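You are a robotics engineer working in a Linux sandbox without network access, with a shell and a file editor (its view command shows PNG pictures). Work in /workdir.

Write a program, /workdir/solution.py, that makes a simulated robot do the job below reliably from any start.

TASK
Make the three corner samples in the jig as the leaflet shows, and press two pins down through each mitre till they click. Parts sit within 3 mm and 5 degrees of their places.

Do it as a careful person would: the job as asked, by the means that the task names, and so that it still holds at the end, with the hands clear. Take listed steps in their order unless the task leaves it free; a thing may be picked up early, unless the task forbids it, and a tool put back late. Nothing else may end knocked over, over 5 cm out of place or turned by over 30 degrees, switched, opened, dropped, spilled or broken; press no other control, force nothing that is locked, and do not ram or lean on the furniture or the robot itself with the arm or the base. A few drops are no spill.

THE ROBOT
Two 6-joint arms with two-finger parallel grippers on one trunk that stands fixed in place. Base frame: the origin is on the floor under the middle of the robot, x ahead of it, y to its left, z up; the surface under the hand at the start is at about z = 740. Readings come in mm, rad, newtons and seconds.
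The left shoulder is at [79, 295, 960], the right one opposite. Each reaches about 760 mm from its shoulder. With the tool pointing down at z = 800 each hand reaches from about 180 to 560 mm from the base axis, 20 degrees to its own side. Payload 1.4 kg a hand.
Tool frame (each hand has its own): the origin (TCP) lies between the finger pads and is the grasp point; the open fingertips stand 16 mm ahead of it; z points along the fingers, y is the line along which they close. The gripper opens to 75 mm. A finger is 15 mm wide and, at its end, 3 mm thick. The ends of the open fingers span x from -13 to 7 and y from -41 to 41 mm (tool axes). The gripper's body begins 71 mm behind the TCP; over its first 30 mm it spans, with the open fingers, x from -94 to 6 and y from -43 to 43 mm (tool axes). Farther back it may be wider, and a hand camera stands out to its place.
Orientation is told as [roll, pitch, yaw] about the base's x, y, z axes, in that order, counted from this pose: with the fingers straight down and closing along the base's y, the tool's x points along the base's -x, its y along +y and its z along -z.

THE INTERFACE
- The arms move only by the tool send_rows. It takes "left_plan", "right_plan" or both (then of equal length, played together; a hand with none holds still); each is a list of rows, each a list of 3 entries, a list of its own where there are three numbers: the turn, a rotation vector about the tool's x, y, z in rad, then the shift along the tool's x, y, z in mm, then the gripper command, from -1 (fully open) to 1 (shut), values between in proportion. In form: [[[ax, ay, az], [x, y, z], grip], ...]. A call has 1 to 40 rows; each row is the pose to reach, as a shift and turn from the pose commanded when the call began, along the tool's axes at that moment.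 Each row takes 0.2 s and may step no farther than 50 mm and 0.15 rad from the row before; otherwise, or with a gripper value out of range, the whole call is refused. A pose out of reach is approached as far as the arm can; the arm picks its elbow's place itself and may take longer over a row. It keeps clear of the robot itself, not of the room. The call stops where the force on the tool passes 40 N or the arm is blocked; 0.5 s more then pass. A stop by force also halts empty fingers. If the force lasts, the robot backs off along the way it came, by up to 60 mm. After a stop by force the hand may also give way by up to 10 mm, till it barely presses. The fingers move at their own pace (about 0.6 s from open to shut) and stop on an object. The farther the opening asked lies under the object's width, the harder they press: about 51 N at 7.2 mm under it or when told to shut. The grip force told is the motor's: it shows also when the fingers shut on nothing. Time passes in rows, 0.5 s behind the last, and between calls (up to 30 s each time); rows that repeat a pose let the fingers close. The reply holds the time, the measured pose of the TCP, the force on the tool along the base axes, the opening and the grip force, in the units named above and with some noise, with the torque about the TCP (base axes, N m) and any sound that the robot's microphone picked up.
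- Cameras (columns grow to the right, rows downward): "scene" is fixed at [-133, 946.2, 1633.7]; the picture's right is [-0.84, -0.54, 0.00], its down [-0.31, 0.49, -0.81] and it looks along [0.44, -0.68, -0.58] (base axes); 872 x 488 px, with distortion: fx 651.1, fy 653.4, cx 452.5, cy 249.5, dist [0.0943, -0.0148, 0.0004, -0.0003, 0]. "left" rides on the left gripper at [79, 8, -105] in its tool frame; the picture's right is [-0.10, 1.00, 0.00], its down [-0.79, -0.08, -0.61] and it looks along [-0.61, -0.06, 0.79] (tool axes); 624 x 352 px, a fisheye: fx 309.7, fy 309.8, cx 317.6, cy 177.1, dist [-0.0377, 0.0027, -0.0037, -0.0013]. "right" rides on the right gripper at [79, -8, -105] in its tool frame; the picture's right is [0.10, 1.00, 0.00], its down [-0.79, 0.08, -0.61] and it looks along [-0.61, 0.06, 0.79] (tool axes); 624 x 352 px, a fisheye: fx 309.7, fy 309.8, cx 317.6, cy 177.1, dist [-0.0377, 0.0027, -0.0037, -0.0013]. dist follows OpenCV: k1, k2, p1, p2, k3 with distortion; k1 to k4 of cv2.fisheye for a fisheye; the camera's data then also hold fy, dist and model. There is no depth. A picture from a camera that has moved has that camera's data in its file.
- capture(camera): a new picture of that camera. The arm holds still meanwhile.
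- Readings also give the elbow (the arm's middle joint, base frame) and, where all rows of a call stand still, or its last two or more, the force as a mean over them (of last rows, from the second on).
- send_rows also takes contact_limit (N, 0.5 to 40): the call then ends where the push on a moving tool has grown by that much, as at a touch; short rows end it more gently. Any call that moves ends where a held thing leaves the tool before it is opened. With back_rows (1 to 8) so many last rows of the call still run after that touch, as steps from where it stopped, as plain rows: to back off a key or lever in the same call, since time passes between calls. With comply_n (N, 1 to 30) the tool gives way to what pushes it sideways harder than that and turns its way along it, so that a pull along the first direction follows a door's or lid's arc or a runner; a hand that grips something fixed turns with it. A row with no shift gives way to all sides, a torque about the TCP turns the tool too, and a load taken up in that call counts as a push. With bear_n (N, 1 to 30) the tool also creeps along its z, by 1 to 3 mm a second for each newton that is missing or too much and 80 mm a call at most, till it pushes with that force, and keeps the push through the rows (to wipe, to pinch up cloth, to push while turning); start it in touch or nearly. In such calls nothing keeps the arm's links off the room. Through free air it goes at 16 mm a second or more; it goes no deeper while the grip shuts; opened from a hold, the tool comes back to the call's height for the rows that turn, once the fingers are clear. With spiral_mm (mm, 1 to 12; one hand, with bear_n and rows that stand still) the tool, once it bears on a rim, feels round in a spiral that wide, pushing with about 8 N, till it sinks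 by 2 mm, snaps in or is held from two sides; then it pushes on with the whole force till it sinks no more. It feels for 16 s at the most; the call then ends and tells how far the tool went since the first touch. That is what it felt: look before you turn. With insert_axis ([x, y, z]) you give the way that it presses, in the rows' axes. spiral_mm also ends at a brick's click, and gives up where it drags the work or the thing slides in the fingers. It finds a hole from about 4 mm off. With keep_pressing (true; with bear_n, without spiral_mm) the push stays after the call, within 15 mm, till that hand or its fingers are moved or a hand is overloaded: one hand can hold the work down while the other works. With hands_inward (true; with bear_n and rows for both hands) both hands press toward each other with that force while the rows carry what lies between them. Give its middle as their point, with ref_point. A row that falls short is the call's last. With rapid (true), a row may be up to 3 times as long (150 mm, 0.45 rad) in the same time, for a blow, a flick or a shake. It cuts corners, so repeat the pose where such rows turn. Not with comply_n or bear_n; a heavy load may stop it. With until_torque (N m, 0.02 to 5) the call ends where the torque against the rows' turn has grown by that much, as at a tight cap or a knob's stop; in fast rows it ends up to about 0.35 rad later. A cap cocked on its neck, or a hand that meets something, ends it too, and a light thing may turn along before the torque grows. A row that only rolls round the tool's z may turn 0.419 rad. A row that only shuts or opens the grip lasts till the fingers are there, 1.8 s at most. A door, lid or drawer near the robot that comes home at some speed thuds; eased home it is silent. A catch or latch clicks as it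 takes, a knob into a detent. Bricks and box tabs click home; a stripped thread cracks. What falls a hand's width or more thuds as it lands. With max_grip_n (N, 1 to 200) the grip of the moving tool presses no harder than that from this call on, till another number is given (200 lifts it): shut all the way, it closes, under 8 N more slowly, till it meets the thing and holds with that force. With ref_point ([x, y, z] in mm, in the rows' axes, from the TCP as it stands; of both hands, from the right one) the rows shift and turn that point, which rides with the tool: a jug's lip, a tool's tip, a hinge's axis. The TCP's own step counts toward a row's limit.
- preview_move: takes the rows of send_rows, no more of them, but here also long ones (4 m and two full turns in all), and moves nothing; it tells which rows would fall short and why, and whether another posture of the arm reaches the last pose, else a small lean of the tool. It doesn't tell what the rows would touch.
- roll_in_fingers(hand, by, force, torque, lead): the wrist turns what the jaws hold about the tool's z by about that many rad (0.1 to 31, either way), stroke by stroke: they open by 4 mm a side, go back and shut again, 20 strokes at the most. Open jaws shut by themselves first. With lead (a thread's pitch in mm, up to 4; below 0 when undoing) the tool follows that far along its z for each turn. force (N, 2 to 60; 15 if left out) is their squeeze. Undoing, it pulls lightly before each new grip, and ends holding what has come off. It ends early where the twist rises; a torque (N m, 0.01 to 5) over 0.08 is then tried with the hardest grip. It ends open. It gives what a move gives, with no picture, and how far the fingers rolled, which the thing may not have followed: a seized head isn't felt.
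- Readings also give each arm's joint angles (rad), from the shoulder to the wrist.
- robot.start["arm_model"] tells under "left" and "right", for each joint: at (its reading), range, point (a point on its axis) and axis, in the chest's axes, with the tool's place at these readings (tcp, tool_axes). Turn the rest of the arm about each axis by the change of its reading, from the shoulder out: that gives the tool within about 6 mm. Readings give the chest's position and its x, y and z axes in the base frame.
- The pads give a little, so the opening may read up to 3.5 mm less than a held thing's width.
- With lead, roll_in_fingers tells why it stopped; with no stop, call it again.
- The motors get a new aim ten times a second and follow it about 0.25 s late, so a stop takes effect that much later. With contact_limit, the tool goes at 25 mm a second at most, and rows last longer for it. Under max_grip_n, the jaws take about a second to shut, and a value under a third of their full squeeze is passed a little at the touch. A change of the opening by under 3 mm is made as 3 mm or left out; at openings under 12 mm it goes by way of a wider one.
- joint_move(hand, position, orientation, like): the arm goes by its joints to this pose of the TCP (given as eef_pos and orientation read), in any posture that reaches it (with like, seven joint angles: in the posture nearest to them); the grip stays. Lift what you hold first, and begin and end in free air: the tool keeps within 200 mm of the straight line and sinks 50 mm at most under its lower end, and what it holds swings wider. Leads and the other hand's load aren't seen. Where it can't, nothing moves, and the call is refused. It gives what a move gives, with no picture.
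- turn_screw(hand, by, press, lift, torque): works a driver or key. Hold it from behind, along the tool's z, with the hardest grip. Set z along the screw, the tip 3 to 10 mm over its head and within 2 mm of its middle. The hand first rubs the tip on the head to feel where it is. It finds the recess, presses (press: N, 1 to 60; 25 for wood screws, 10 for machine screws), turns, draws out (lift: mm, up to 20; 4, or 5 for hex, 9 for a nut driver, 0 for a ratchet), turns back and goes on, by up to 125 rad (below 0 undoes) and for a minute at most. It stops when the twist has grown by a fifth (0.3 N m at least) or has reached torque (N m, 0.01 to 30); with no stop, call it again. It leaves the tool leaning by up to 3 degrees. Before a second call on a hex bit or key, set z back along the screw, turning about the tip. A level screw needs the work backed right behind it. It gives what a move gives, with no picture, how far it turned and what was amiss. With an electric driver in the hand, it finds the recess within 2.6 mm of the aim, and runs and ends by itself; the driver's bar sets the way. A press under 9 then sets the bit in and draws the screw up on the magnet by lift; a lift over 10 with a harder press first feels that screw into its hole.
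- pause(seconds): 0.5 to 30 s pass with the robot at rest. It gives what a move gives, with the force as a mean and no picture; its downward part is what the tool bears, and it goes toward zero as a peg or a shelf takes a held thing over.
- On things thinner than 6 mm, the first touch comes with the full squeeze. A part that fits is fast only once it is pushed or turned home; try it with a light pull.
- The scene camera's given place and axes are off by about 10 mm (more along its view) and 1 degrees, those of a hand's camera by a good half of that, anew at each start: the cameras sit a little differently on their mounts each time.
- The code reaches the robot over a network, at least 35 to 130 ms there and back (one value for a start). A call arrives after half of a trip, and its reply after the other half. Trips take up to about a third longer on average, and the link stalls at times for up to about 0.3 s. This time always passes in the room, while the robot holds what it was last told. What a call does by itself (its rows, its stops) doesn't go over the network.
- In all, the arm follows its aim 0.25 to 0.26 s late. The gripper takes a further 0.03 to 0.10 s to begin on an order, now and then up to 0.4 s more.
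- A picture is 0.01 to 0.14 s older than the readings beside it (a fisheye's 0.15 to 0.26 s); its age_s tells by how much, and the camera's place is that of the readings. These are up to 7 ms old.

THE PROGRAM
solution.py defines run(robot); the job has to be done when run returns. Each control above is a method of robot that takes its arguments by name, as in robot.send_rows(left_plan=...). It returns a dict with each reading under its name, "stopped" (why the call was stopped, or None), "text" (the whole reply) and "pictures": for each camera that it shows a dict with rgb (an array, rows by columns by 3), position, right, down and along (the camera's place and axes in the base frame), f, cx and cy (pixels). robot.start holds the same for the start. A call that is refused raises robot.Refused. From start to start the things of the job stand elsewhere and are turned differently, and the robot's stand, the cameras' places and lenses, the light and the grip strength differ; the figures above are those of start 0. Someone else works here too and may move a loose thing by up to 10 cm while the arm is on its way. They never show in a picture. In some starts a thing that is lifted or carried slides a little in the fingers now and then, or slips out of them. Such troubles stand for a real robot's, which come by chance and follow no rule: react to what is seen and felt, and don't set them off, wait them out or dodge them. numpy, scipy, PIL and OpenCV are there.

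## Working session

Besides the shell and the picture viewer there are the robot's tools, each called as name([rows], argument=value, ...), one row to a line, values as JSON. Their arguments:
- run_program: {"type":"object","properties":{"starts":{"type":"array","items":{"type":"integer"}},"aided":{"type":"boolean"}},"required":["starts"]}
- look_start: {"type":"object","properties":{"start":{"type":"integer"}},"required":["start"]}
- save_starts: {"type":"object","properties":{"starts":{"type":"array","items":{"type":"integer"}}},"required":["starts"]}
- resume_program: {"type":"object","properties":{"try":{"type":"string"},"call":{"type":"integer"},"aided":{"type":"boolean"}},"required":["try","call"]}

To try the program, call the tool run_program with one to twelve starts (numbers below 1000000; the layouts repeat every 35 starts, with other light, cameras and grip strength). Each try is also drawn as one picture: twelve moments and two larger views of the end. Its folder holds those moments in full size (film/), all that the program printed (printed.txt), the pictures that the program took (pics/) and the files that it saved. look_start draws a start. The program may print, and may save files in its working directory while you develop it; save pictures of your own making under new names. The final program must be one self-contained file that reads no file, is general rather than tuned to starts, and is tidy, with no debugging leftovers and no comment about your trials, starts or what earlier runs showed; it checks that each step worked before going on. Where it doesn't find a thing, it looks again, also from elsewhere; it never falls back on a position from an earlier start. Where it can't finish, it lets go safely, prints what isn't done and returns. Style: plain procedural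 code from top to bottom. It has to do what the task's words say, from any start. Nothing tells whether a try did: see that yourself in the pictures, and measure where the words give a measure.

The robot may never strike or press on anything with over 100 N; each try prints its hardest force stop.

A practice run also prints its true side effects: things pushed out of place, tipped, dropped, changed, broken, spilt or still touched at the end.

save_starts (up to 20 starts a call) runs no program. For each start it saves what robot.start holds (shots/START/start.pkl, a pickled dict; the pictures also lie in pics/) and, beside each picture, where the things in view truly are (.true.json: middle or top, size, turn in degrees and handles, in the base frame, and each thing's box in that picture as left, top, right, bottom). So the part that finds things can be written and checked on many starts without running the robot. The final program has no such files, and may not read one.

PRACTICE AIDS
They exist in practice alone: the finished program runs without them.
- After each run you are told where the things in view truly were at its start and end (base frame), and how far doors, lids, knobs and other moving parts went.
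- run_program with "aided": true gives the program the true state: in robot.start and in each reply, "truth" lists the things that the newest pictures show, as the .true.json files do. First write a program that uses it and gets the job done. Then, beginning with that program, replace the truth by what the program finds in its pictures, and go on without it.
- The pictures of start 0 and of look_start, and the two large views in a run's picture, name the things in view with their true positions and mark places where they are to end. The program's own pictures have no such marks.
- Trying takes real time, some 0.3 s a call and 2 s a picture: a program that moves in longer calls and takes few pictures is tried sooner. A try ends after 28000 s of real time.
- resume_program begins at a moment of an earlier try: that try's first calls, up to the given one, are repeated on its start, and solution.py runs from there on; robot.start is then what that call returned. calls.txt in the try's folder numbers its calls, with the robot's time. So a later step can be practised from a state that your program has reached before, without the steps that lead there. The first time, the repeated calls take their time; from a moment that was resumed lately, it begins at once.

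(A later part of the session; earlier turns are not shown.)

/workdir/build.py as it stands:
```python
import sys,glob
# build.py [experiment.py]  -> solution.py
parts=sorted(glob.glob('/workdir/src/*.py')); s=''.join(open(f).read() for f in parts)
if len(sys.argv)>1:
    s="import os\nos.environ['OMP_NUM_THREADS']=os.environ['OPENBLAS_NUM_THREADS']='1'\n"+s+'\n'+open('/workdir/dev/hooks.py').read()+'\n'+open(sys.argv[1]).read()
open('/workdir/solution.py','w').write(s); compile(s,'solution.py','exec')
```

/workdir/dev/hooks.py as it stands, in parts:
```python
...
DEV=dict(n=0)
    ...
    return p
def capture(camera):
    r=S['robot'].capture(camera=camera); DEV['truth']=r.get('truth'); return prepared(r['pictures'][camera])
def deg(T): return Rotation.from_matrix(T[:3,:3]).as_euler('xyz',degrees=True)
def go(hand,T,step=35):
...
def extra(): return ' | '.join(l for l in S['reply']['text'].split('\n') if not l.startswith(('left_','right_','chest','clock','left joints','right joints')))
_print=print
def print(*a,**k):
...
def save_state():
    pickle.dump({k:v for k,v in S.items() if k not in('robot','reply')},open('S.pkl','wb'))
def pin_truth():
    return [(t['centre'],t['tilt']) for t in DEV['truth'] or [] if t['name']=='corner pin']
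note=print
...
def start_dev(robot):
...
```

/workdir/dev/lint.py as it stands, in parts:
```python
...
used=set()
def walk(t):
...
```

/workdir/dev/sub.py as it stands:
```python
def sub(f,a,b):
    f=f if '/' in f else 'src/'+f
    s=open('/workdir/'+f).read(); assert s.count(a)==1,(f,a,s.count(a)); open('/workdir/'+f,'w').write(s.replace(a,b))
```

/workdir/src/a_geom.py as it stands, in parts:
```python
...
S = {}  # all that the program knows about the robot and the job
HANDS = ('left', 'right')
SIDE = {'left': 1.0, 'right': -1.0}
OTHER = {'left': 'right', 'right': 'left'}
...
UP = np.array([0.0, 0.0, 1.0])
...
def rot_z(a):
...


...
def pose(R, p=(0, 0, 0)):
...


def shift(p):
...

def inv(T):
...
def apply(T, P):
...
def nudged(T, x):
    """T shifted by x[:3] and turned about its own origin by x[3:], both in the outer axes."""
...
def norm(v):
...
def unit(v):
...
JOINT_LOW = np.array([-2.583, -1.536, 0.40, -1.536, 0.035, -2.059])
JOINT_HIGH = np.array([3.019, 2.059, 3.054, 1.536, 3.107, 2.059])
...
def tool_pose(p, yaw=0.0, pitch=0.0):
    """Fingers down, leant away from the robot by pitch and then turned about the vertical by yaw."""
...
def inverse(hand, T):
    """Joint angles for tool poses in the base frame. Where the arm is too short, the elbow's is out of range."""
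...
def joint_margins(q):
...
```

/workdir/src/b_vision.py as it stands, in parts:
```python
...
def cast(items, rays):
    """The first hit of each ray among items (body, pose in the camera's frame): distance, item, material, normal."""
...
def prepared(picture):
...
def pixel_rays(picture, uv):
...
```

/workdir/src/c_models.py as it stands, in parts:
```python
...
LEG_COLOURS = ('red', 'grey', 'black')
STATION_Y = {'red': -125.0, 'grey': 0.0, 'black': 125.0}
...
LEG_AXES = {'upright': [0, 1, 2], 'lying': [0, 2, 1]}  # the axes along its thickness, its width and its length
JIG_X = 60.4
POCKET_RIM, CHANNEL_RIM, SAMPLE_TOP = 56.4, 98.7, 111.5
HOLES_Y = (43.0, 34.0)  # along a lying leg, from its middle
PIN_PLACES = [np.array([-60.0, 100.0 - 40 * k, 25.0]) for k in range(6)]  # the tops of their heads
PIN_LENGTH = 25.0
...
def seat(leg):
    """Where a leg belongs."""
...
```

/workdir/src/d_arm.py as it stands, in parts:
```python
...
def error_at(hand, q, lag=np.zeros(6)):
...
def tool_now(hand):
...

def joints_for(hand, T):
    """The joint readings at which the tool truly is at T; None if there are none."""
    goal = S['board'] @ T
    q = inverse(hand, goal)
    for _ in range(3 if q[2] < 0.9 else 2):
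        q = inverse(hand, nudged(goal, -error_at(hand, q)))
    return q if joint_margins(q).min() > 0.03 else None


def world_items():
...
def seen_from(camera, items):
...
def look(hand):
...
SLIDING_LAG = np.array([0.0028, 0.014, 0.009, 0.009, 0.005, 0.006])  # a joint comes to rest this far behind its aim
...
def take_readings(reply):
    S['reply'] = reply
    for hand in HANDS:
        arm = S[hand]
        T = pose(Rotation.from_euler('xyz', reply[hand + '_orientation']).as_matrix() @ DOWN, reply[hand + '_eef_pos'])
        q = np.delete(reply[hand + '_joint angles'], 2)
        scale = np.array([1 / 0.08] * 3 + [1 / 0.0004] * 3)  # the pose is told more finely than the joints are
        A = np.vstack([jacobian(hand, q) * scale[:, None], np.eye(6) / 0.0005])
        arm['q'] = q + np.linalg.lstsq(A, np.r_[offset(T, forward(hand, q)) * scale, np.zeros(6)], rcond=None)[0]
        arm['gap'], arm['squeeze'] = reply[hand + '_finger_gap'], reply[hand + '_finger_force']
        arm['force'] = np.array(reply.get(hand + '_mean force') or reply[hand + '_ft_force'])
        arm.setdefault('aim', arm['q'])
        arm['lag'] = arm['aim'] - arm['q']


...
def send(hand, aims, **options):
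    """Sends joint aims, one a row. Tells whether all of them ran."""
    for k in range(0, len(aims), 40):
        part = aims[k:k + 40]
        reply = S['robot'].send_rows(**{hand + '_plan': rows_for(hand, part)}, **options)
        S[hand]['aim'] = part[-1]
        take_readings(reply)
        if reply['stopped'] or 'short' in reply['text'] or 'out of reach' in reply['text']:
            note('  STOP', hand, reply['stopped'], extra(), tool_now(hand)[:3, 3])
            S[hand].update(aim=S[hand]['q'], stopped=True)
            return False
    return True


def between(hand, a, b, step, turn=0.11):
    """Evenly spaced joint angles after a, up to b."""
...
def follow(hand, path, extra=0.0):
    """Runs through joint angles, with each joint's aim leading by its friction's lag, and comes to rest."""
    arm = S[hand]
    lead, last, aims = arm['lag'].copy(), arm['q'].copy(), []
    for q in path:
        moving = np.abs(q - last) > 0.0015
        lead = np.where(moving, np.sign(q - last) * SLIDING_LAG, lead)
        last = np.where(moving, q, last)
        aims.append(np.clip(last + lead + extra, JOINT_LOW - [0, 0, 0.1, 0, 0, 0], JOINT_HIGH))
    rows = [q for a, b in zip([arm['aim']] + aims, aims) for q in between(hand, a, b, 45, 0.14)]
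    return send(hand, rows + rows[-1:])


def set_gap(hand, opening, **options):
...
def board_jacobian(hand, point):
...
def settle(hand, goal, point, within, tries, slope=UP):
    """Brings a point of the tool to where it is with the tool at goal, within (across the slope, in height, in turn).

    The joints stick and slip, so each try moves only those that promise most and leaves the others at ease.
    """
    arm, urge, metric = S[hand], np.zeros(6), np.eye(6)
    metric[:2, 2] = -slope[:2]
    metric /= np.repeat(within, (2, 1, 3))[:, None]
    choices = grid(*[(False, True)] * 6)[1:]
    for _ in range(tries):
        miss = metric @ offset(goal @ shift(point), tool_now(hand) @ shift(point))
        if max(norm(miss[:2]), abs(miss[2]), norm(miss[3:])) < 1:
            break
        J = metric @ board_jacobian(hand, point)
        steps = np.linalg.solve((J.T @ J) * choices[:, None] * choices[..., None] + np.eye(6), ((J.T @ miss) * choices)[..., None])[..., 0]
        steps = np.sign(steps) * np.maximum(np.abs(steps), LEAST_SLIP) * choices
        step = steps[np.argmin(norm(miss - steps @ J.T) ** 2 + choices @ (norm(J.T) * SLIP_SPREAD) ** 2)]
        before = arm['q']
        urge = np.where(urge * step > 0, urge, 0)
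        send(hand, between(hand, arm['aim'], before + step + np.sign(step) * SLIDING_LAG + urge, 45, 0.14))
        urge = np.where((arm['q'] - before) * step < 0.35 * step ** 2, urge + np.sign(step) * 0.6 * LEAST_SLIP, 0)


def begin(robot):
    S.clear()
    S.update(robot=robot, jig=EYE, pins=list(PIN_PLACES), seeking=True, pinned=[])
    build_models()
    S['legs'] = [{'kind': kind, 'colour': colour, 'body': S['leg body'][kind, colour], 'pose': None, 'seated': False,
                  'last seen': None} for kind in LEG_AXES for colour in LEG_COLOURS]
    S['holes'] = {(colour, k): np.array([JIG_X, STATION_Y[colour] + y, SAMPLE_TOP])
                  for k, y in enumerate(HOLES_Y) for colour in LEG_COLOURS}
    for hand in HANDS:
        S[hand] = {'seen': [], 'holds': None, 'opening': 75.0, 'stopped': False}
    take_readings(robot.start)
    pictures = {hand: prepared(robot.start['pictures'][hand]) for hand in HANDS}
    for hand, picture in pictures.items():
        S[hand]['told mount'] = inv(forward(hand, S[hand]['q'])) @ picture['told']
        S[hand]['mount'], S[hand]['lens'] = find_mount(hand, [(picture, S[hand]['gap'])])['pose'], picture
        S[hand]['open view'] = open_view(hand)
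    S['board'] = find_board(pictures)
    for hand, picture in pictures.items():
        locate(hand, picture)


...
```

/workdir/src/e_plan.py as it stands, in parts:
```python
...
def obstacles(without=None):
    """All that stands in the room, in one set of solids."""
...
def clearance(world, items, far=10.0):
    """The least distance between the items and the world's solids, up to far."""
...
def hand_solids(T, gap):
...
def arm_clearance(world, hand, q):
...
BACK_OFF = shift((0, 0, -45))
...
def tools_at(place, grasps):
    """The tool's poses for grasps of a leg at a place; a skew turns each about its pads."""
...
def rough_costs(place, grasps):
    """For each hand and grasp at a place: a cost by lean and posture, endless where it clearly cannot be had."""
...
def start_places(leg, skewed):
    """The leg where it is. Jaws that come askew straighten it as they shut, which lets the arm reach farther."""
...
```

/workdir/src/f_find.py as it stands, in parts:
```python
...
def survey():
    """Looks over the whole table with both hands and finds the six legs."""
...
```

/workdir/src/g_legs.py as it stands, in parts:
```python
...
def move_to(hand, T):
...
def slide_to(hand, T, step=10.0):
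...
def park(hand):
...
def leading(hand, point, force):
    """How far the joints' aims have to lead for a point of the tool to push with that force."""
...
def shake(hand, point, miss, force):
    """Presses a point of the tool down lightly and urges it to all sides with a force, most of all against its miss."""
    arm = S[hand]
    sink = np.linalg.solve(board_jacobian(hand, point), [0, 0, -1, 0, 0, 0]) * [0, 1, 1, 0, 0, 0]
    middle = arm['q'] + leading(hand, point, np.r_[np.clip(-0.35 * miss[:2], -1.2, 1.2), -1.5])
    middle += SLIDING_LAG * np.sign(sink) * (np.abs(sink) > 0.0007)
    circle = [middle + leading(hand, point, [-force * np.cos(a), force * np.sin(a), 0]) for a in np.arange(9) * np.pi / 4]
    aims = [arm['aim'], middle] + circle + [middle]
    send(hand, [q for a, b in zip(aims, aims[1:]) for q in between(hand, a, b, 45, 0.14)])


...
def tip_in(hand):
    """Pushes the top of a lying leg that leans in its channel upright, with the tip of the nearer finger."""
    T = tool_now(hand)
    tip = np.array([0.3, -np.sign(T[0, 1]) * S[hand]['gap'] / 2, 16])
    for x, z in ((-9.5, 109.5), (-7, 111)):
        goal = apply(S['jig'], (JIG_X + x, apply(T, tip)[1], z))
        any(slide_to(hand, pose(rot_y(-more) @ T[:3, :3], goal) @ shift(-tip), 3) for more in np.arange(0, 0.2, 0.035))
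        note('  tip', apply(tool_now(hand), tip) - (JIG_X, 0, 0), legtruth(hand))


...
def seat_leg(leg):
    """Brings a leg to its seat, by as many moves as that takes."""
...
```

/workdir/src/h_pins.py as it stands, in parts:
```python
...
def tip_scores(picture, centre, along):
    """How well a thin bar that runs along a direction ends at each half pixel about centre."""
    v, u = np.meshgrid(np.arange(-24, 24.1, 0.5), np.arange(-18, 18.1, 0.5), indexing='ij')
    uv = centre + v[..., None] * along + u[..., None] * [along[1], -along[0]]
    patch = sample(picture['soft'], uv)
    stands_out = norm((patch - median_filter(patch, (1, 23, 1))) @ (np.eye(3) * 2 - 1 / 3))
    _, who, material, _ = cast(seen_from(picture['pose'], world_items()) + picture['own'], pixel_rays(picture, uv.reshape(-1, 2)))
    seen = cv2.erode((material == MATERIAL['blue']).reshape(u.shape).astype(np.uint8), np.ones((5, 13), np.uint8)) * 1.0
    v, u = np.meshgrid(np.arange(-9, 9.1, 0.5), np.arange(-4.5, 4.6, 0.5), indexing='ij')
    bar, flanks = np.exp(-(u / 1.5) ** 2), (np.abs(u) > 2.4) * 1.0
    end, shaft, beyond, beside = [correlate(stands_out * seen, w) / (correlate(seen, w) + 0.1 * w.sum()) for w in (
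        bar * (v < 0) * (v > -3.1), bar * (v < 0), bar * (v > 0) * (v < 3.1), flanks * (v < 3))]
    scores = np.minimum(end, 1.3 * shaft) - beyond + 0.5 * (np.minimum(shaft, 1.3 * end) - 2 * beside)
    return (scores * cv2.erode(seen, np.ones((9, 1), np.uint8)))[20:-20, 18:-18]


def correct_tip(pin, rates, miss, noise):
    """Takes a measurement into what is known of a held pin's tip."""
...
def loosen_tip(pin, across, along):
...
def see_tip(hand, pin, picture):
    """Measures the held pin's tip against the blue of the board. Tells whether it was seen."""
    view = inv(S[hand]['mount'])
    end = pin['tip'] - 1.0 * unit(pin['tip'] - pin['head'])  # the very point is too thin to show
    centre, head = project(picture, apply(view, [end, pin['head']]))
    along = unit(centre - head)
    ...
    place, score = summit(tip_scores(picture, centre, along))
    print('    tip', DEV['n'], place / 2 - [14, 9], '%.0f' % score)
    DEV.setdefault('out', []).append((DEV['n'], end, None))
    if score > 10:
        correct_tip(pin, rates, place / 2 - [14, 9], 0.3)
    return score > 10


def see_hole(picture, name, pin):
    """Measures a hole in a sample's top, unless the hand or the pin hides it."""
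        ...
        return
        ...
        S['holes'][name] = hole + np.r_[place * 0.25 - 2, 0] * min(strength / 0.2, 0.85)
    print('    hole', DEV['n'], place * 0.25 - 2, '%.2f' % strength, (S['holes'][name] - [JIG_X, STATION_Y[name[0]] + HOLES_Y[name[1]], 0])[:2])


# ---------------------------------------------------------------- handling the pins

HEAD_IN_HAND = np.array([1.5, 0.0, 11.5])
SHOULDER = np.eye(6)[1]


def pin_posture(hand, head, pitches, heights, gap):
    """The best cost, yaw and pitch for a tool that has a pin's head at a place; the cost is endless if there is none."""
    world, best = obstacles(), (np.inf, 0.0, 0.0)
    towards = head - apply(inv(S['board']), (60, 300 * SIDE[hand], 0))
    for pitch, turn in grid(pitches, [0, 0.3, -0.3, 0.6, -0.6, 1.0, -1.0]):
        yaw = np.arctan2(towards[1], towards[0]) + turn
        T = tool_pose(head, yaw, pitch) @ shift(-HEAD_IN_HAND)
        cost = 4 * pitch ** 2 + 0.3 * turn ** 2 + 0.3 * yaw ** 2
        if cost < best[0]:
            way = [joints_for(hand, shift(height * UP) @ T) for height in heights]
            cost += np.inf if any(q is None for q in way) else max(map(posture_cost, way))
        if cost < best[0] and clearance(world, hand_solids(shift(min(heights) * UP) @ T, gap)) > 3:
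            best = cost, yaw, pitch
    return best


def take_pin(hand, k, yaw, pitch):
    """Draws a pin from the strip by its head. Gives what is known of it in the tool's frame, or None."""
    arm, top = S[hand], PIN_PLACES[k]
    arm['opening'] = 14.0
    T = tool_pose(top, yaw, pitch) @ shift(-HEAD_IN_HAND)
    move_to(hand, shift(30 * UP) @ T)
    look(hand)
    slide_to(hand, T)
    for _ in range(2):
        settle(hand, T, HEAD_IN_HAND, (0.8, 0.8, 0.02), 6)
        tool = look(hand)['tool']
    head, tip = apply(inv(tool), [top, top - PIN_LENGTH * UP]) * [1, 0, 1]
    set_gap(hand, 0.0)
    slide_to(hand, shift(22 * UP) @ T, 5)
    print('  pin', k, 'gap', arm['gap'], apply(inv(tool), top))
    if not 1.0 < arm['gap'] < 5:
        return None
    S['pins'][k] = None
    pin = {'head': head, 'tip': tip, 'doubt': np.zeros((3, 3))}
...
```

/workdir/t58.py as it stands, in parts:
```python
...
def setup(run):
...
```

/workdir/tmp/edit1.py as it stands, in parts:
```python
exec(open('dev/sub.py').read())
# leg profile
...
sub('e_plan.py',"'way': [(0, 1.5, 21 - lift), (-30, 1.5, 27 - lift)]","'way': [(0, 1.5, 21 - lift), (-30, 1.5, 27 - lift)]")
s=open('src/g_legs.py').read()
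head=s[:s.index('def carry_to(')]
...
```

```bash
cd /workdir; rm -rf src_bak25; cp -r src src_bak25
python - <<'EOF'
exec(open('dev/sub.py').read())
# send subdivides by itself; clicks are counted
sub('d_arm.py','''def joints_for(hand, T):
    """The joint readings at which the tool truly is at T; None if there are none."""
    goal = S['board'] @ T
    q = inverse(hand, goal)
    for _ in range(3 if q[2] < 0.9 else 2):
        q = inverse(hand, nudged(goal, -error_at(hand, q)))
    return q if joint_margins(q).min() > 0.03 else None
''','''def joints_toward(hand, T):
    """The joint readings at which the tool truly is at T, be they in range or not."""
    goal = S['board'] @ T
    q = inverse(hand, goal)
    for _ in range(3 if q[2] < 0.9 else 2):
        q = inverse(hand, nudged(goal, -error_at(hand, q)))
    return q


def joints_for(hand, T):
    q = joints_toward(hand, T)
    return q if joint_margins(q).min() > 0.03 else None
''')
sub('d_arm.py','''def capture(camera):
    return prepared(S['robot'].capture(camera=camera)['pictures'][camera])
''','''def listen(reply):
    S['clicked'] |= 'snap' in reply['text']
    return reply


def capture(camera):
    return prepared(listen(S['robot'].capture(camera=camera))['pictures'][camera])
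''')
sub('d_arm.py',"""    S['reply'] = reply
    for hand""","""    S['reply'] = listen(reply)
    for hand""")
sub('d_arm.py','''    """Sends joint aims, one a row. Tells whether all of them ran."""
''','''    """Sends joint aims, one a row where they lie near enough together. Tells whether all of them ran."""
    aims = np.clip(aims, JOINT_LOW - [0, 0, 0.1, 0, 0, 0], JOINT_HIGH)
    aims = [q for a, b in zip([S[hand]['aim'], *aims], aims) for q in between(hand, a, b, 45, 0.14)]
''')
sub('d_arm.py','''        aims.append(np.clip(last + lead + extra, JOINT_LOW - [0, 0, 0.1, 0, 0, 0], JOINT_HIGH))
    rows = [q for a, b in zip([arm['aim']] + aims, aims) for q in between(hand, a, b, 45, 0.14)]
    return send(hand, rows + rows[-1:])
''','''        aims.append(last + lead + extra)
    return send(hand, aims + aims[-1:])
''')
sub('d_arm.py',"send(hand, between(hand, arm['aim'], before + step + np.sign(step) * SLIDING_LAG + urge, 45, 0.14))","send(hand, [before + step + np.sign(step) * SLIDING_LAG + urge])")
sub('d_arm.py',"seeking=True, pinned=[])","seeking=True, pinned=[], clicked=False)")
sub('g_legs.py','''    aims = [arm['aim'], middle] + circle + [middle]
    send(hand, [q for a, b in zip(aims, aims[1:]) for q in between(hand, a, b, 45, 0.14)])
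''','''    send(hand, [middle] + circle + [middle])
''')
s=open('src/h_pins.py').read()
head=s[:s.index('# ---------------------------------------------------------------- handling the pins')]
head=head.replace("    print('    tip'","    note('    tip'").replace("    DEV.setdefault('out', []).append((DEV['n'], end, None))\n","").replace("    print('    hole'","    note('    hole'").replace("_, who, material, _ = cast(seen_from(picture['pose'], world_items()) + picture['own'], pixel_rays(picture, uv.reshape(-1, 2)))","material = cast(seen_from(picture['pose'], world_items()) + picture['own'], pixel_rays(picture, uv.reshape(-1, 2)))[2]")
body='''# ---------------------------------------------------------------- handling the pins

HEAD_IN_HAND = np.array([1.5, 0.0, 11.5])
SHOULDER = np.eye(6)[1]
PIN_SEARCH = [(0, 0), (0, 0), (-1.3, 0), (1.3, 0), (0, 1.2), (0, -1.2), (0, 0), (-2.4, 0), (-1.2, 1.2), (-1.2, -1.2),
              (1.2, 1.2), (1.2, -1.2), (2.4, 0), (0, 0)]


def pin_yaw(world, hand, head, pitch, heights):
    """The least cost, and its yaw, for a pitched tool that has a pin's head at these heights over a place."""
    towards, best = head - apply(inv(S['board']), (60, 300 * SIDE[hand], 0)), (np.inf, 0.0)
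    for turn in (0, 0.3, -0.3, 0.6, -0.6, 1.0, -1.0):
        yaw = np.arctan2(towards[1], towards[0]) + turn
        T = tool_pose(head, yaw, pitch) @ shift(-HEAD_IN_HAND)
        way = [joints_for(hand, shift(height * UP) @ T) for height in heights]
        cost = np.inf if any(q is None for q in way) else 0.3 * turn ** 2 + 0.3 * yaw ** 2 + max(map(posture_cost, way))
        if cost < best[0] and clearance(world, hand_solids(shift(min(heights) * UP) @ T, 14)) > 3:
            best = cost, yaw
    return best


def plan_pin(k, name):
    """The hand and its pitch for a pin and a hole, with its yaw at each of them. None if no hand reaches both."""
    world, least, plan = obstacles(), np.inf, None
    for pitch in np.arange(0, 1.01, 0.1):
        for hand in HANDS if 4 * pitch ** 2 < least else ():
            cost, yaw = pin_yaw(world, hand, S['holes'][name] + PIN_LENGTH * UP, pitch, (-18, 16))
            pick_cost, pick_yaw = pin_yaw(world, hand, S['pins'][k], pitch, (0, 30))
            if 4 * pitch ** 2 + cost + 0.4 * pick_cost < least:
                least, plan = 4 * pitch ** 2 + cost + 0.4 * pick_cost, (hand, pitch, pick_yaw, yaw)
    return plan


def holds_pin(hand):
    return 1.0 < S[hand]['gap'] < 5


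def take_pin(hand, k, yaw, pitch):
    """Draws a pin from the strip by its head. Gives what is known of it in the tool's frame, or None."""
    top = S['pins'][k]
    T = tool_pose(top, yaw, pitch) @ shift(-HEAD_IN_HAND)
    for lower in (0, 1, 2):
        S[hand]['opening'] = 14.0
        move_to(hand, shift(30 * UP) @ T)
        look(hand)
        slide_to(hand, T)
        for _ in range(2):
            settle(hand, shift(-lower * UP) @ T, HEAD_IN_HAND, (0.8, 0.8, 0.02), 6)
            tool = look(hand)['tool']
        head, tip = apply(inv(tool), [top, top - PIN_LENGTH * UP]) * [1, 0, 1]
        set_gap(hand, 0.0)
        if not holds_pin(hand):
            set_gap(hand, 14.0)
        slide_to(hand, shift(22 * UP) @ T, 5)
        note('  take', k, 'gap', S[hand]['gap'], apply(inv(tool), top))
        if holds_pin(hand):
            S['pins'][k], pin = None, {'head': head, 'tip': tip, 'doubt': np.zeros((3, 3))}
            loosen_tip(pin, 1.5, 0.4)
            return pin
    return None


def inspect_pin(hand, pin, R, y):
    """Holds the pin before the blue between the strip and the jig, with the tool turned to R, and measures its tip."""
    ray = R @ unit(pin['tip'] - S[hand]['mount'][:3, 3])
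    for distance in (85, 110):
        tip = np.array([-8, y + 50 * ray[1], 0]) - distance * ray
        if move_to(hand, pose(R, tip) @ shift(-pin['tip'])) and holds_pin(hand) and see_tip(hand, pin, look(hand)):
            return


def upright_turn(hand, pin, name, yaw, pitch):
    """The tool's turn that stands the held pin upright over its hole, as nearly as the arm allows."""
    shank = pin['tip'] - pin['head']
    for more in np.linspace(np.clip(np.arctan2(shank[0], shank[2]) - pitch, -0.35, 0.35), 0, 4):
        R = tool_pose(UP, yaw, pitch + more)[:3, :3]
        if all(joints_for(hand, pose(R, S['holes'][name] + height * UP) @ shift(-pin['head'])) is not None for height in (7, 41)):
            break
    return R


def shoulder_fall(hand, point):
    """The way that a point of the tool rises with the shoulder, for each mm of height, and the mm that it sinks per rad."""
    rate = board_jacobian(hand, point)[:3, 1]
    return rate / rate[2], -rate[2]


def aim_pin(hand, pin, name, R, aside):
    """Holds the pin's tip where the shoulder alone will bring it down on the hole. Gives the tip's height."""
    for attempt in range(9):
        picture = look(hand)
        see_hole(picture, name, pin)
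        tip, slope = apply(picture['tool'], pin['tip']), shoulder_fall(hand, pin['tip'])[0]
        miss = S['holes'][name] + aside + 4.5 * slope - tip
        across = (miss - slope * miss[2])[:2]
        if attempt == 8 or norm(across) < 0.3 + 0.04 * attempt and abs(miss[2]) < 2.5:
            note('   aimed', attempt, DEV['n'], across, aside)
            return tip[2] - SAMPLE_TOP
        goal = pose(R, apply(tool_now(hand), pin['tip']) + miss) @ shift(-pin['tip'])
        settle(hand, goal, pin['tip'], (0.3, 1.8, 0.06), 6, slope)
        send(hand, [S[hand]['q']])


def dip(hand, point, depth):
    """Lowers a point of the tool by the shoulder alone, softly."""
    arm, depth = S[hand], np.clip(depth, 2, 14)
    leads = np.linspace(max(arm['lag'][1], SLIDING_LAG[1]), SLIDING_LAG[1] + depth / shoulder_fall(hand, point)[1], int(depth / 1.5) + 2)
    send(hand, [arm['aim'] + SHOULDER * (lead - arm['lag'][1]) for lead in leads])


def enter_hole(hand, pin, name, R, aside):
    """Sets the held pin's tip on its hole. Tells whether it went in; if not, it is lifted off again."""
    if not move_to(hand, pose(R, S['holes'][name] + 16 * UP) @ shift(-pin['tip'])) or not holds_pin(hand):
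        return False
    dip(hand, pin['tip'], aim_pin(hand, pin, name, R, aside) + 4)
    for again in (True, False):
        tool = look(hand)['tool']
        miss = apply(tool, pin['tip']) - S['holes'][name]
        note('   dip', DEV['n'], miss, S[hand]['lag'][1], pin_truth(name))
        if not (again and -2.8 < miss[2] < -1.2):
            break
        dip(hand, pin['tip'], 4.5)
    if miss[2] < -2.8:
        return True
    correct_tip(pin, tool[2:3, :3], -miss[2:], 0.4)
    loosen_tip(pin, 0.8, 0.1)
    send(hand, [S[hand]['q'] - SHOULDER * (SLIDING_LAG[1] + 12 / shoulder_fall(hand, pin['tip'])[1])] * 2)
    return False


def sink_pin(hand, pin, name, R):
    """Leads the entered pin on through the mitre, swaying it where it catches. Gives its head's height at the end."""
    hole = S['holes'][name]
    T = pose(R, hole) @ shift(-pin['head'])
    slide_to(hand, shift(18 * UP) @ T, 3)
    slide_to(hand, shift(10 * UP) @ T, 3)
    for turn in range(13):
        head = apply(look(hand)['tool'], pin['head']) - hole
        note('   sink', turn, head, S[hand]['force'], pin_truth(name))
        if head[2] < 13.5 or turn == 12:
            return head[2]
        circle = [rot_z(2.1 * (turn + part)) @ (1.0 + 0.2 * turn, 0, head[2] - 2) for part in (0.5, 1)]
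        follow(hand, [joints_toward(hand, shift(place) @ T) for place in circle], leading(hand, pin['head'], -2.5 * UP))


def push_down(hand, T, point):
    """Pushes harder and harder with a point of the tool that is at T, till a click is heard."""
    arm, q, lead = S[hand], joints_toward(hand, T), leading(hand, point, -UP)
    for force in range(4, 33, 4):
        if not S['clicked']:
            send(hand, between(hand, arm['aim'], q + lead * force, 6) + [q + lead * force])
            note('   push', force, apply(tool_now(hand), point) - apply(T, point), arm['force'], arm['gap'], extra())
    send(hand, between(hand, arm['aim'], joints_toward(hand, shift(-5 * UP) @ T), 20))


def press_pin(hand, name, height, yaw, pitch):
    """Presses a standing pin with the shut fingertips. Gives the height at which they came to rest."""
    spot = np.array([min(0.3 + 16 * pitch, 5.6), 0, 16])
    T = tool_pose(S['holes'][name], yaw, pitch) @ shift(-spot)
    slide_to(hand, shift((height + 8) * UP) @ T)
    set_gap(hand, 0.0)
    for _ in range(2):
        look(hand)
        settle(hand, shift((height + 3.5) * UP) @ T, spot, (0.7, 1.5, 0.03), 6)
    push_down(hand, shift((height - 2) * UP) @ T, spot)
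    return apply(look(hand)['tool'], spot)[2] - SAMPLE_TOP


def drive_pin(hand, pin, name, R, yaw, pitch):
    """Pushes an entered pin down by its head as far as that goes, and presses it home. Tells whether it clicked."""
    height = sink_pin(hand, pin, name, R)
    T = pose(R, S['holes'][name] + height * UP) @ shift(-pin['head'])
    settle(hand, T, pin['head'], (0.6, 2, 0.05), 4)
    push_down(hand, shift(-2 * UP) @ T, pin['head'])
    height = apply(look(hand)['tool'], pin['head'])[2] - SAMPLE_TOP
    note('   after', DEV['n'], height, pin_truth(name))
    send(hand, [S[hand]['q']])
    set_gap(hand, 12.0)
    slide_to(hand, shift(6 * UP) @ T)
    for _ in range(3):
        if not S['clicked']:
            height = max(press_pin(hand, name, height, yaw, pitch), height)
            note('   pressed', DEV['n'], S['clicked'], height, pin_truth(name))
    slide_to(hand, shift(22 * UP) @ tool_now(hand))
    return S['clicked']


def set_pin(k, name):
    """Brings a pin from the strip through a hole. Tells whether it clicked home."""
    plan = plan_pin(k, name)
    note('pin', name, plan and (plan[0], np.round(plan[1:], 2)), 't %.0f' % S['reply']['clock'])
    if plan is None:
        return False
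    hand, pitch, pick_yaw, yaw = plan
    park(OTHER[hand])
    pin, S['clicked'] = take_pin(hand, k, pick_yaw, pitch), False
    for aside in PIN_SEARCH if pin else ():
        inspect_pin(hand, pin, tool_pose(UP, pick_yaw, pitch)[:3, :3], PIN_PLACES[k][1])
        if not holds_pin(hand):
            note('  PIN LOST', extra())
            break
        R = upright_turn(hand, pin, name, yaw, pitch)
        if enter_hole(hand, pin, name, R, rot_z(yaw) @ (*aside, 0)):
            return drive_pin(hand, pin, name, R, yaw, pitch)
    return False
'''
open('src/h_pins.py','w').write(head+body)
open('src/i_run.py','w').write('''

# ---------------------------------------------------------------- the job

def station_legs(colour):
    return [leg for leg in S['legs'] if leg['colour'] == colour]


def do_job():
    """The leaflet's steps: the uprights, the lying legs, the outer pins and the inner pins."""
    survey()
    for kind in LEG_AXES:
        for colour in 2 * LEG_COLOURS:
            upright, lying = station_legs(colour)
            leg = upright if kind == 'upright' else lying
            if not leg['seated'] and (leg is upright or upright['seated']):
                seat_leg(leg)
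    from_left = sorted(S['holes'], key=lambda name: -S['holes'][name][1])
    for name in S['holes']:
        if all(leg['seated'] for leg in station_legs(name[0])) and set_pin(from_left.index(name), name):
            S['pinned'].append(name)


def run(robot):
    begin(robot)
    do_job()
    for hand in HANDS:
        park(hand)
    undone = [f"the {leg['colour']} {leg['kind']} leg is not in the jig" for leg in S['legs'] if not leg['seated']]
    undone += [f"the {colour} sample's {('outer', 'inner')[k]} pin is not home" for colour, k in S['holes']
               if (colour, k) not in S['pinned']]
    print('Not done: ' + '; '.join(undone) + '.' if undone else 'All three samples are made and pinned.')
''')
sub('dev/hooks.py',"""def pin_truth():
    return [(t['centre'],t['tilt']) for t in DEV['truth'] or [] if t['name']=='corner pin']""","""def pin_truth(name):
    if not DEV.get('aided'): return ''
    h=np.array([JIG_X,STATION_Y[name[0]]+HOLES_Y[name[1]],SAMPLE_TOP]); ps=[(apply(DEV['B'],t['centre'])-h+(0,0,12.5),t['tilt']) for t in DEV['truth'] or [] if t['name']=='corner pin']
    ps=[p for p in ps if norm(p[0][:2])<6]
    return '| '+' '.join('%s t%d'%(p.round(1),t) for p,t in ps)""")
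sub('dev/hooks.py',"r=S['robot'].capture(camera=camera); DEV","r=listen(S['robot'].capture(camera=camera)); DEV")
open('exp/full.py','w').write('''_run=run
def run(robot):
    start_dev(robot); t=time.time()
    try: _run(robot)
    finally:
        save_state(); _print('seated',[int(l['seated']) for l in S['legs']],'pinned',len(S['pinned']),'t %.0f'%S['reply']['clock'],'pics',DEV['n'],'cpu %.0f real %.0f'%(time.process_time(),time.time()-t))
''')
EOF
python build.py exp/full.py && python dev/lint.py x
```

```text
unused local axes in gravity_torques
unused local centres in gravity_torques
unused local weights in gravity_torques
unused local axis in prism
unused local profile in prism
unused local most in make_body
unused local rays in find_edges
unused local use in find_edges
unused local slope in find_edges
unused local side in finger_body
unused local gap in hand_items
unused local view in seen_from
unused local seen in align_roughly
unused local mount in views
unused local back in rows_for
unused local grip in rows_for
unused local hand in between
unused local without in obstacles
unused local place in route
unused local thick in leg_grasps
unused local wide in leg_grasps
unused local opening in true_cost
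unused local lift in start_places
unused local material in weigh_pixels
unused local colour in read_leg
unused local lifts in read_leg
unused local known in name_legs
unused local others in fit_leg
unused local X in views
unused local force in shake
unused local side in check_seat
unused local stands_out in tip_scores
unused local colour in station_legs
unused local h in pin_truth
unused local leg in describe
unused ['all_truth', 'deg', 'go', 'resumed', 'sys', 'truth_legs']
```

```bash
cd /workdir; python - <<'EOF'
exec(open('dev/sub.py').read())
sub('h_pins.py','''        if not S['clicked']:
            height = max(press_pin(hand, name, height, yaw, pitch), height)
''','''        if not S['clicked'] and height > 2.5:
            height = press_pin(hand, name, height, yaw, pitch)
''')
EOF
python build.py exp/full.py && python dev/lint.py
```

```text
(no output)
```

run_program(starts=[140,152], aided=true)

```text
start 140: the program crashed; ended at 243 s after 142 calls; force stops 0; side effects: none; picture: runs/025_start140/film.png
truly, at the start (base frame, mm): upright sample leg middle [331.0, 398.0, 799.0], turned -60.0 degrees; lying sample leg middle [460.0, -174.0, 764.0], turned 11.0 degrees; upright sample leg middle [381.0, 197.0, 799.0], turned -26.0 degrees; lying sample leg middle [555.0, -337.0, 764.0], turned 21.0 degrees; upright sample leg middle [633.0, 330.0, 799.0], turned -51.0 degrees; lying sample leg middle [343.0, -95.0, 764.0], turned -7.0 degrees; corner sample job board middle [480.0, 68.0, 757.0], turned -90.0 degrees; pinning jig middle [540.0, 68.0, 798.0], turned -90.0 degrees
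truly, at the end (base frame, mm): upright sample leg middle [540.0, 228.0, 811.0], turned -90.0 degrees; lying sample leg middle [460.0, -174.0, 764.0], turned 11.0 degrees; upright sample leg middle [540.0, 103.0, 811.0], turned -90.0 degrees; upright sample leg middle [540.0, -22.0, 811.0], turned -90.0 degrees; lying sample leg middle [540.0, -57.0, 846.0], turned -90.0 degrees; corner pin middle [420.0, 168.0, 761.0], turned -90.0 degrees; corner pin middle [420.0, 128.0, 761.0], turned -90.0 degrees; corner pin middle [420.0, 88.0, 761.0], turned -90.0 degrees; corner pin middle [420.0, 48.0, 761.0], turned -90.0 degrees; corner pin middle [420.0, 8.0, 761.0], turned -90.0 degrees; corner pin middle [420.0, -32.0, 761.0], turned -90.0 degrees; pinning jig middle [540.0, 68.0, 798.0], turned -90.0 degrees; corner sample job board middle [480.0, 68.0, 757.0], turned -90.0 degrees; leaflet middle [805.0, 74.0, 873.0], turned -85.0 degrees
seated [1, 1, 1, 0, 0, 0] pinned 0 t 243 pics 40 cpu 29 real 276
Traceback (most recent call last):
  File "solution.py", line 2011, in run
    try: _run(robot)
         ~~~~^^^^^^^
  File "solution.py", line 1948, in run
    do_job()
    ~~~~~~^^
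  File "solution.py", line 1939, in do_job
    seat_leg(leg)
    ~~~~~~~~^^^^^
  File "solution.py", line 1648, in seat_leg
    put(move['hand'], move['to'])
    ~~~^^^^^^^^^^^^^^^^^^^^^^^^^^
  File "solution.py", line 1626, in put
    tip_in(hand)
    ~~~~~~^^^^^^
  File "solution.py", line 1571, in tip_in
    note('  tip', apply(tool_now(hand), tip) - (JIG_X, 0, 0), legtruth(hand))
                                                              ~~~~~~~~^^^^^^
  File "solution.py", line 1999, in legtruth
    leg=leg or S[hand]['holds']; B=DEV['B']; at=held_pose(hand)[:3,3] if leg['pose'] is None else leg['pose'][:3,3]
                                                                         ~~~^^^^^^^^
TypeError: 'NoneType' object is not subscriptable

start 152: the program crashed; ended at 286 s after 180 calls; force stops 0; side effects: sample lying red is still touched; picture: runs/025_start152/film.png
truly, at the start (base frame, mm): upright sample leg middle [538.0, 242.0, 799.0], turned -17.0 degrees; lying sample leg middle [709.0, -327.0, 764.0], turned -77.0 degrees; upright sample leg middle [568.0, 84.0, 799.0], turned 64.0 degrees; lying sample leg middle [444.0, -26.0, 764.0], turned 179.0 degrees; upright sample leg middle [428.0, 106.0, 799.0], turned -90.0 degrees; lying sample leg middle [552.0, -224.0, 764.0], turned -84.0 degrees; corner sample job board middle [580.0, -32.0, 757.0], turned -90.0 degrees; pinning jig middle [640.0, -32.0, 798.0], turned -90.0 degrees; keepsake button middle [433.0, 488.0, 750.0], turned -90.0 degrees
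truly, at the end (base frame, mm): upright sample leg middle [639.0, 128.0, 811.0], turned -90.0 degrees; lying sample leg middle [709.0, -327.0, 764.0], turned -77.0 degrees; upright sample leg middle [639.0, 3.0, 811.0], turned -90.0 degrees; lying sample leg middle [444.0, -26.0, 764.0], turned 179.0 degrees; upright sample leg middle [639.0, -122.0, 811.0], turned -90.0 degrees; lying sample leg middle [641.0, -157.0, 853.0], turned -90.0 degrees; corner pin middle [520.0, -12.0, 761.0], turned -90.0 degrees; corner pin middle [520.0, -52.0, 761.0], turned -90.0 degrees; corner pin middle [520.0, -92.0, 761.0], turned -90.0 degrees; corner pin middle [520.0, -132.0, 761.0], turned -90.0 degrees; pinning jig middle [639.0, -32.0, 798.0], turned -90.0 degrees; corner sample job board middle [580.0, -32.0, 757.0], turned -90.0 degrees; leaflet middle [905.0, 34.0, 873.0], turned -85.0 degrees
seated [1, 1, 1, 0, 0, 0] pinned 0 t 286 pics 45 cpu 33 real 339
Traceback (most recent call last):
  File "solution.py", line 2011, in run
    try: _run(robot)
         ~~~~^^^^^^^
  File "solution.py", line 1948, in run
    do_job()
    ~~~~~~^^
  File "solution.py", line 1939, in do_job
    seat_leg(leg)
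    ~~~~~~~~^^^^^
  File "solution.py", line 1648, in seat_leg
    put(move['hand'], move['to'])
    ~~~^^^^^^^^^^^^^^^^^^^^^^^^^^
  File "solution.py", line 1626, in put
    tip_in(hand)
    ~~~~~~^^^^^^
  File "solution.py", line 1571, in tip_in
    note('  tip', apply(tool_now(hand), tip) - (JIG_X, 0, 0), legtruth(hand))
                                                              ~~~~~~~~^^^^^^
  File "solution.py", line 1999, in legtruth
    leg=leg or S[hand]['holds']; B=DEV['B']; at=held_pose(hand)[:3,3] if leg['pose'] is None else leg['pose'][:3,3]
                                                                         ~~~^^^^^^^^
TypeError: 'NoneType' object is not subscriptable
```

```bash
cd /workdir; python - <<'EOF'
exec(open('dev/sub.py').read())
sub('dev/hooks.py',"    leg=leg or S[hand]['holds']; B=DEV['B']; at=","    leg=DEV['leg']=leg or S[hand]['holds'] or DEV['leg']; B=DEV['B']; at=")
open('t59.py','w').write('''exec(open("t58.py").read().split("if __name__")[0])
from collections import Counter
def why(world,place,hand,T,width):
    way=[joints_for(hand,shift(s)@T) for s in place['way']]; q=joints_for(hand,T); b=joints_for(hand,T@BACK_OFF)
    if q is None: return 'reach',0
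    if b is None: return 'back',0
    if any(o is None for o in way): return 'way',0
    if arm_clearance(world,hand,q)<0: return 'arm',0
    op=width+place['spread']; poses=[(T@shift((0,0,-k)),op) for k in (0,15,30,45)]+[(T,width)]+[(shift(s)@T,width) for s in place['way']]
    f=min(clearance(world,hand_solids(t,g)[:2]) for t,g in poses); h=min(clearance(world,hand_solids(t,g)[2:]) for t,g in poses)
    return ('finger',f) if f<1 else ('housing',h) if h<1 else ('ok',min(f,h))
for run,i in (('021_start72',2),('021_start72',5),('021_start77',5),('021_start101',1),('021_start101',3)):
    setup(run); leg=S['legs'][i]
    for l in S['legs'][:i]: l['pose']=seat(l)
    G=S['grasps'][leg['kind']]; world=obstacles(leg); print(run,leg['kind'],leg['colour'],leg['pose'][:3].round(2).tolist())
    for place in start_places(leg,True):
        c=rough_costs(place,G); ok=np.nonzero(np.isfinite(c))[0]; res=[]
        for j in ok[np.argsort(c[ok])][:150]:
            k,g=divmod(j,len(G['cost'])); res.append(why(world,place,HANDS[k],tools_at(place,G['pose'][g]),G['width'][g]))
        if len(ok): print('  %.1f'%place['cost'],len(ok),dict(Counter(r[0] for r in res)),{n:round(max(r[1] for r in res if r[0]==n),1) for n in ('finger','housing') if any(r[0]==n for r in res)})
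''')
EOF
python build.py exp/full.py && python dev/lint.py; python t59.py
```

```text
021_start72 upright black [[0.0, -0.92, 0.39, 202.05], [-0.0, 0.39, 0.92, 125.04], [-1.0, -0.0, 0.0, 0.0]]
  4.4 2 {'finger': 1, 'housing': 1} {'finger': np.float64(-1.3), 'housing': np.float64(-17.3)}
  6.4 2 {'finger': 1, 'housing': 1} {'finger': np.float64(-0.2), 'housing': np.float64(-21.7)}
  6.8 3 {'reach': 3} {}
  6.8 2 {'way': 1, 'reach': 1} {}
021_start72 lying black [[-0.0, -0.07, 1.0, 195.09], [0.0, -1.0, -0.07, -367.09], [1.0, 0.0, 0.0, 0.0]]
  4.4 8 {'finger': 6, 'way': 2} {'finger': np.float64(0.3)}
  6.4 8 {'finger': 8} {'finger': np.float64(0.4)}
  6.4 1 {'finger': 1} {'finger': np.float64(-1.7)}
  4.0 19 {'finger': 18, 'reach': 1} {'finger': np.float64(-0.9)}
  5.1 16 {'finger': 10, 'back': 2, 'way': 1, 'reach': 3} {'finger': np.float64(-1.4)}
  5.1 20 {'finger': 19, 'way': 1} {'finger': np.float64(-1.4)}
  6.8 1 {'way': 1} {}
  6.8 16 {'finger': 15, 'back': 1} {'finger': np.float64(-2.6)}
021_start77 lying black [[-0.98, 0.19, -0.0, 148.73], [-0.19, -0.98, 0.0, -76.19], [-0.0, 0.0, 1.0, 15.0]]
  4.4 11 {'arm': 5, 'finger': 5, 'reach': 1} {'finger': np.float64(-3.7)}
  6.4 16 {'finger': 14, 'arm': 2} {'finger': np.float64(-5.3)}
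  6.4 19 {'finger': 8, 'housing': 1, 'way': 3, 'reach': 7} {'finger': np.float64(-0.0), 'housing': np.float64(-6.2)}
  4.0 18 {'arm': 9, 'finger': 7, 'way': 2} {'finger': np.float64(-0.9)}
  5.1 22 {'arm': 7, 'finger': 13, 'reach': 2} {'finger': np.float64(-8.1)}
  5.1 86 {'finger': 33, 'housing': 26, 'arm': 22, 'way': 1, 'reach': 4} {'finger': np.float64(0.9), 'housing': np.float64(-1.9)}
  6.8 67 {'arm': 37, 'finger': 16, 'way': 9, 'reach': 5} {'finger': np.float64(-6.3)}
  6.8 35 {'finger': 31, 'arm': 4} {'finger': np.float64(-3.7)}
  6.8 12 {'arm': 9, 'finger': 1, 'way': 2} {'finger': np.float64(-4.4)}
  6.0 218 {'finger': 91, 'arm': 59} {'finger': np.float64(-3.8)}
  6.7 231 {'arm': 55, 'finger': 95} {'finger': np.float64(-1.5)}
  6.7 209 {'finger': 64, 'arm': 86} {'finger': np.float64(-7.7)}
  7.9 191 {'finger': 69, 'arm': 81} {'finger': np.float64(-0.3)}
  7.9 101 {'arm': 42, 'finger': 40, 'way': 12, 'reach': 7} {'finger': np.float64(-6.8)}
  7.9 3 {'finger': 1, 'arm': 2} {'finger': np.float64(-0.8)}
021_start101 upright grey [[-0.0, -0.74, 0.67, 222.64], [-0.0, -0.67, -0.74, 292.51], [1.0, -0.0, 0.0, 0.0]]
021_start101 lying red [[-0.0, 0.01, 1.0, 46.68], [0.0, 1.0, -0.01, -338.95], [-1.0, 0.0, -0.0, 9.0]]
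  0.0 70 {'finger': 45, 'arm': 12, 'back': 9, 'reach': 4} {'finger': np.float64(-3.2)}
  4.4 70 {'finger': 46, 'arm': 10, 'way': 1, 'back': 1, 'reach': 12} {'finger': np.float64(-2.8)}
  4.4 28 {'back': 21, 'reach': 7} {}
  6.4 28 {'finger': 24, 'way': 2, 'reach': 2} {'finger': np.float64(-3.7)}
  6.4 76 {'finger': 64, 'back': 8, 'reach': 4} {'finger': np.float64(-1.9)}
  5.1 22 {'arm': 6, 'finger': 3, 'back': 13} {'finger': np.float64(-4.5)}
  6.8 14 {'finger': 14} {'finger': np.float64(-4.5)}
  4.0 112 {'finger': 94, 'arm': 6, 'back': 6, 'reach': 6} {'finger': np.float64(-2.1)}
  5.1 72 {'finger': 62, 'back': 2, 'reach': 8} {'finger': np.float64(-3.0)}
  5.1 126 {'finger': 120, 'arm': 6} {'finger': np.float64(-2.3)}
  6.8 36 {'finger': 35, 'way': 1} {'finger': np.float64(-3.5)}
  6.8 102 {'finger': 94, 'back': 4, 'reach': 4} {'finger': np.float64(-3.0)}
  6.0 108 {'finger': 99, 'back': 4, 'reach': 5} {'finger': np.float64(-4.1)}
  6.7 73 {'finger': 65, 'back': 2, 'reach': 6} {'finger': np.float64(-4.2)}
  6.7 111 {'finger': 103, 'arm': 7, 'back': 1} {'finger': np.float64(-4.2)}
  7.9 39 {'finger': 39} {'finger': np.float64(-4.1)}
  7.9 104 {'finger': 88, 'arm': 8, 'back': 2, 'reach': 6} {'finger': np.float64(-4.1)}
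```

run_program(starts=[140,152], aided=true)

```text
start 140: the program ran to its end; ended at 520 s after 295 calls; force stops 0; side effects: none; picture: runs/026_start140/film.png
truly, at the start (base frame, mm): upright sample leg middle [331.0, 398.0, 799.0], turned -60.0 degrees; lying sample leg middle [460.0, -174.0, 764.0], turned 11.0 degrees; upright sample leg middle [381.0, 197.0, 799.0], turned -26.0 degrees; lying sample leg middle [555.0, -337.0, 764.0], turned 21.0 degrees; upright sample leg middle [633.0, 330.0, 799.0], turned -51.0 degrees; lying sample leg middle [343.0, -95.0, 764.0], turned -7.0 degrees; corner sample job board middle [480.0, 68.0, 757.0], turned -90.0 degrees; pinning jig middle [540.0, 68.0, 798.0], turned -90.0 degrees
truly, at the end (base frame, mm): upright sample leg middle [540.0, 228.0, 811.0], turned -90.0 degrees; lying sample leg middle [540.0, 193.0, 846.0], turned -90.0 degrees; upright sample leg middle [540.0, 103.0, 811.0], turned -90.0 degrees; lying sample leg middle [540.0, 68.0, 846.0], turned -90.0 degrees; upright sample leg middle [540.0, -22.0, 811.0], turned -90.0 degrees; lying sample leg middle [540.0, -57.0, 846.0], turned -90.0 degrees; corner pin middle [420.0, 168.0, 761.0], turned -90.0 degrees; corner pin middle [420.0, 128.0, 761.0], turned -90.0 degrees; corner pin middle [420.0, 88.0, 761.0], turned -90.0 degrees; corner pin middle [420.0, 48.0, 761.0], turned -90.0 degrees; corner pin middle [420.0, 8.0, 761.0], turned -90.0 degrees; corner pin middle [420.0, -32.0, 761.0], turned -90.0 degrees
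seated [1, 1, 1, 1, 1, 1] pinned 0 t 520 pics 70 cpu 69 real 606

start 152: the program ran to its end; ended at 1567 s after 1143 calls; force stops 0; side effects: none; picture: runs/026_start152/film.png
truly, at the start (base frame, mm): upright sample leg middle [538.0, 242.0, 799.0], turned -17.0 degrees; lying sample leg middle [709.0, -327.0, 764.0], turned -77.0 degrees; upright sample leg middle [568.0, 84.0, 799.0], turned 64.0 degrees; lying sample leg middle [444.0, -26.0, 764.0], turned 179.0 degrees; upright sample leg middle [428.0, 106.0, 799.0], turned -90.0 degrees; lying sample leg middle [552.0, -224.0, 764.0], turned -84.0 degrees; corner sample job board middle [580.0, -32.0, 757.0], turned -90.0 degrees; pinning jig middle [640.0, -32.0, 798.0], turned -90.0 degrees; keepsake button middle [433.0, 488.0, 750.0], turned -90.0 degrees
truly, at the end (base frame, mm): upright sample leg middle [639.0, 128.0, 811.0], turned -90.0 degrees; lying sample leg middle [640.0, 92.0, 846.0], turned -90.0 degrees; upright sample leg middle [640.0, 3.0, 811.0], turned -90.0 degrees; lying sample leg middle [639.0, -33.0, 850.0], turned -90.0 degrees; upright sample leg middle [640.0, -123.0, 811.0], turned -90.0 degrees; lying sample leg middle [641.0, -158.0, 846.0], turned -90.0 degrees; corner pin middle [520.0, 68.0, 761.0], turned -90.0 degrees; corner pin middle [520.0, 28.0, 761.0], turned -90.0 degrees; corner pin middle [520.0, -12.0, 761.0], turned -90.0 degrees
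seated [1, 1, 1, 1, 0, 1] pinned 0 t 1567 pics 233 cpu 153 real 1963
```

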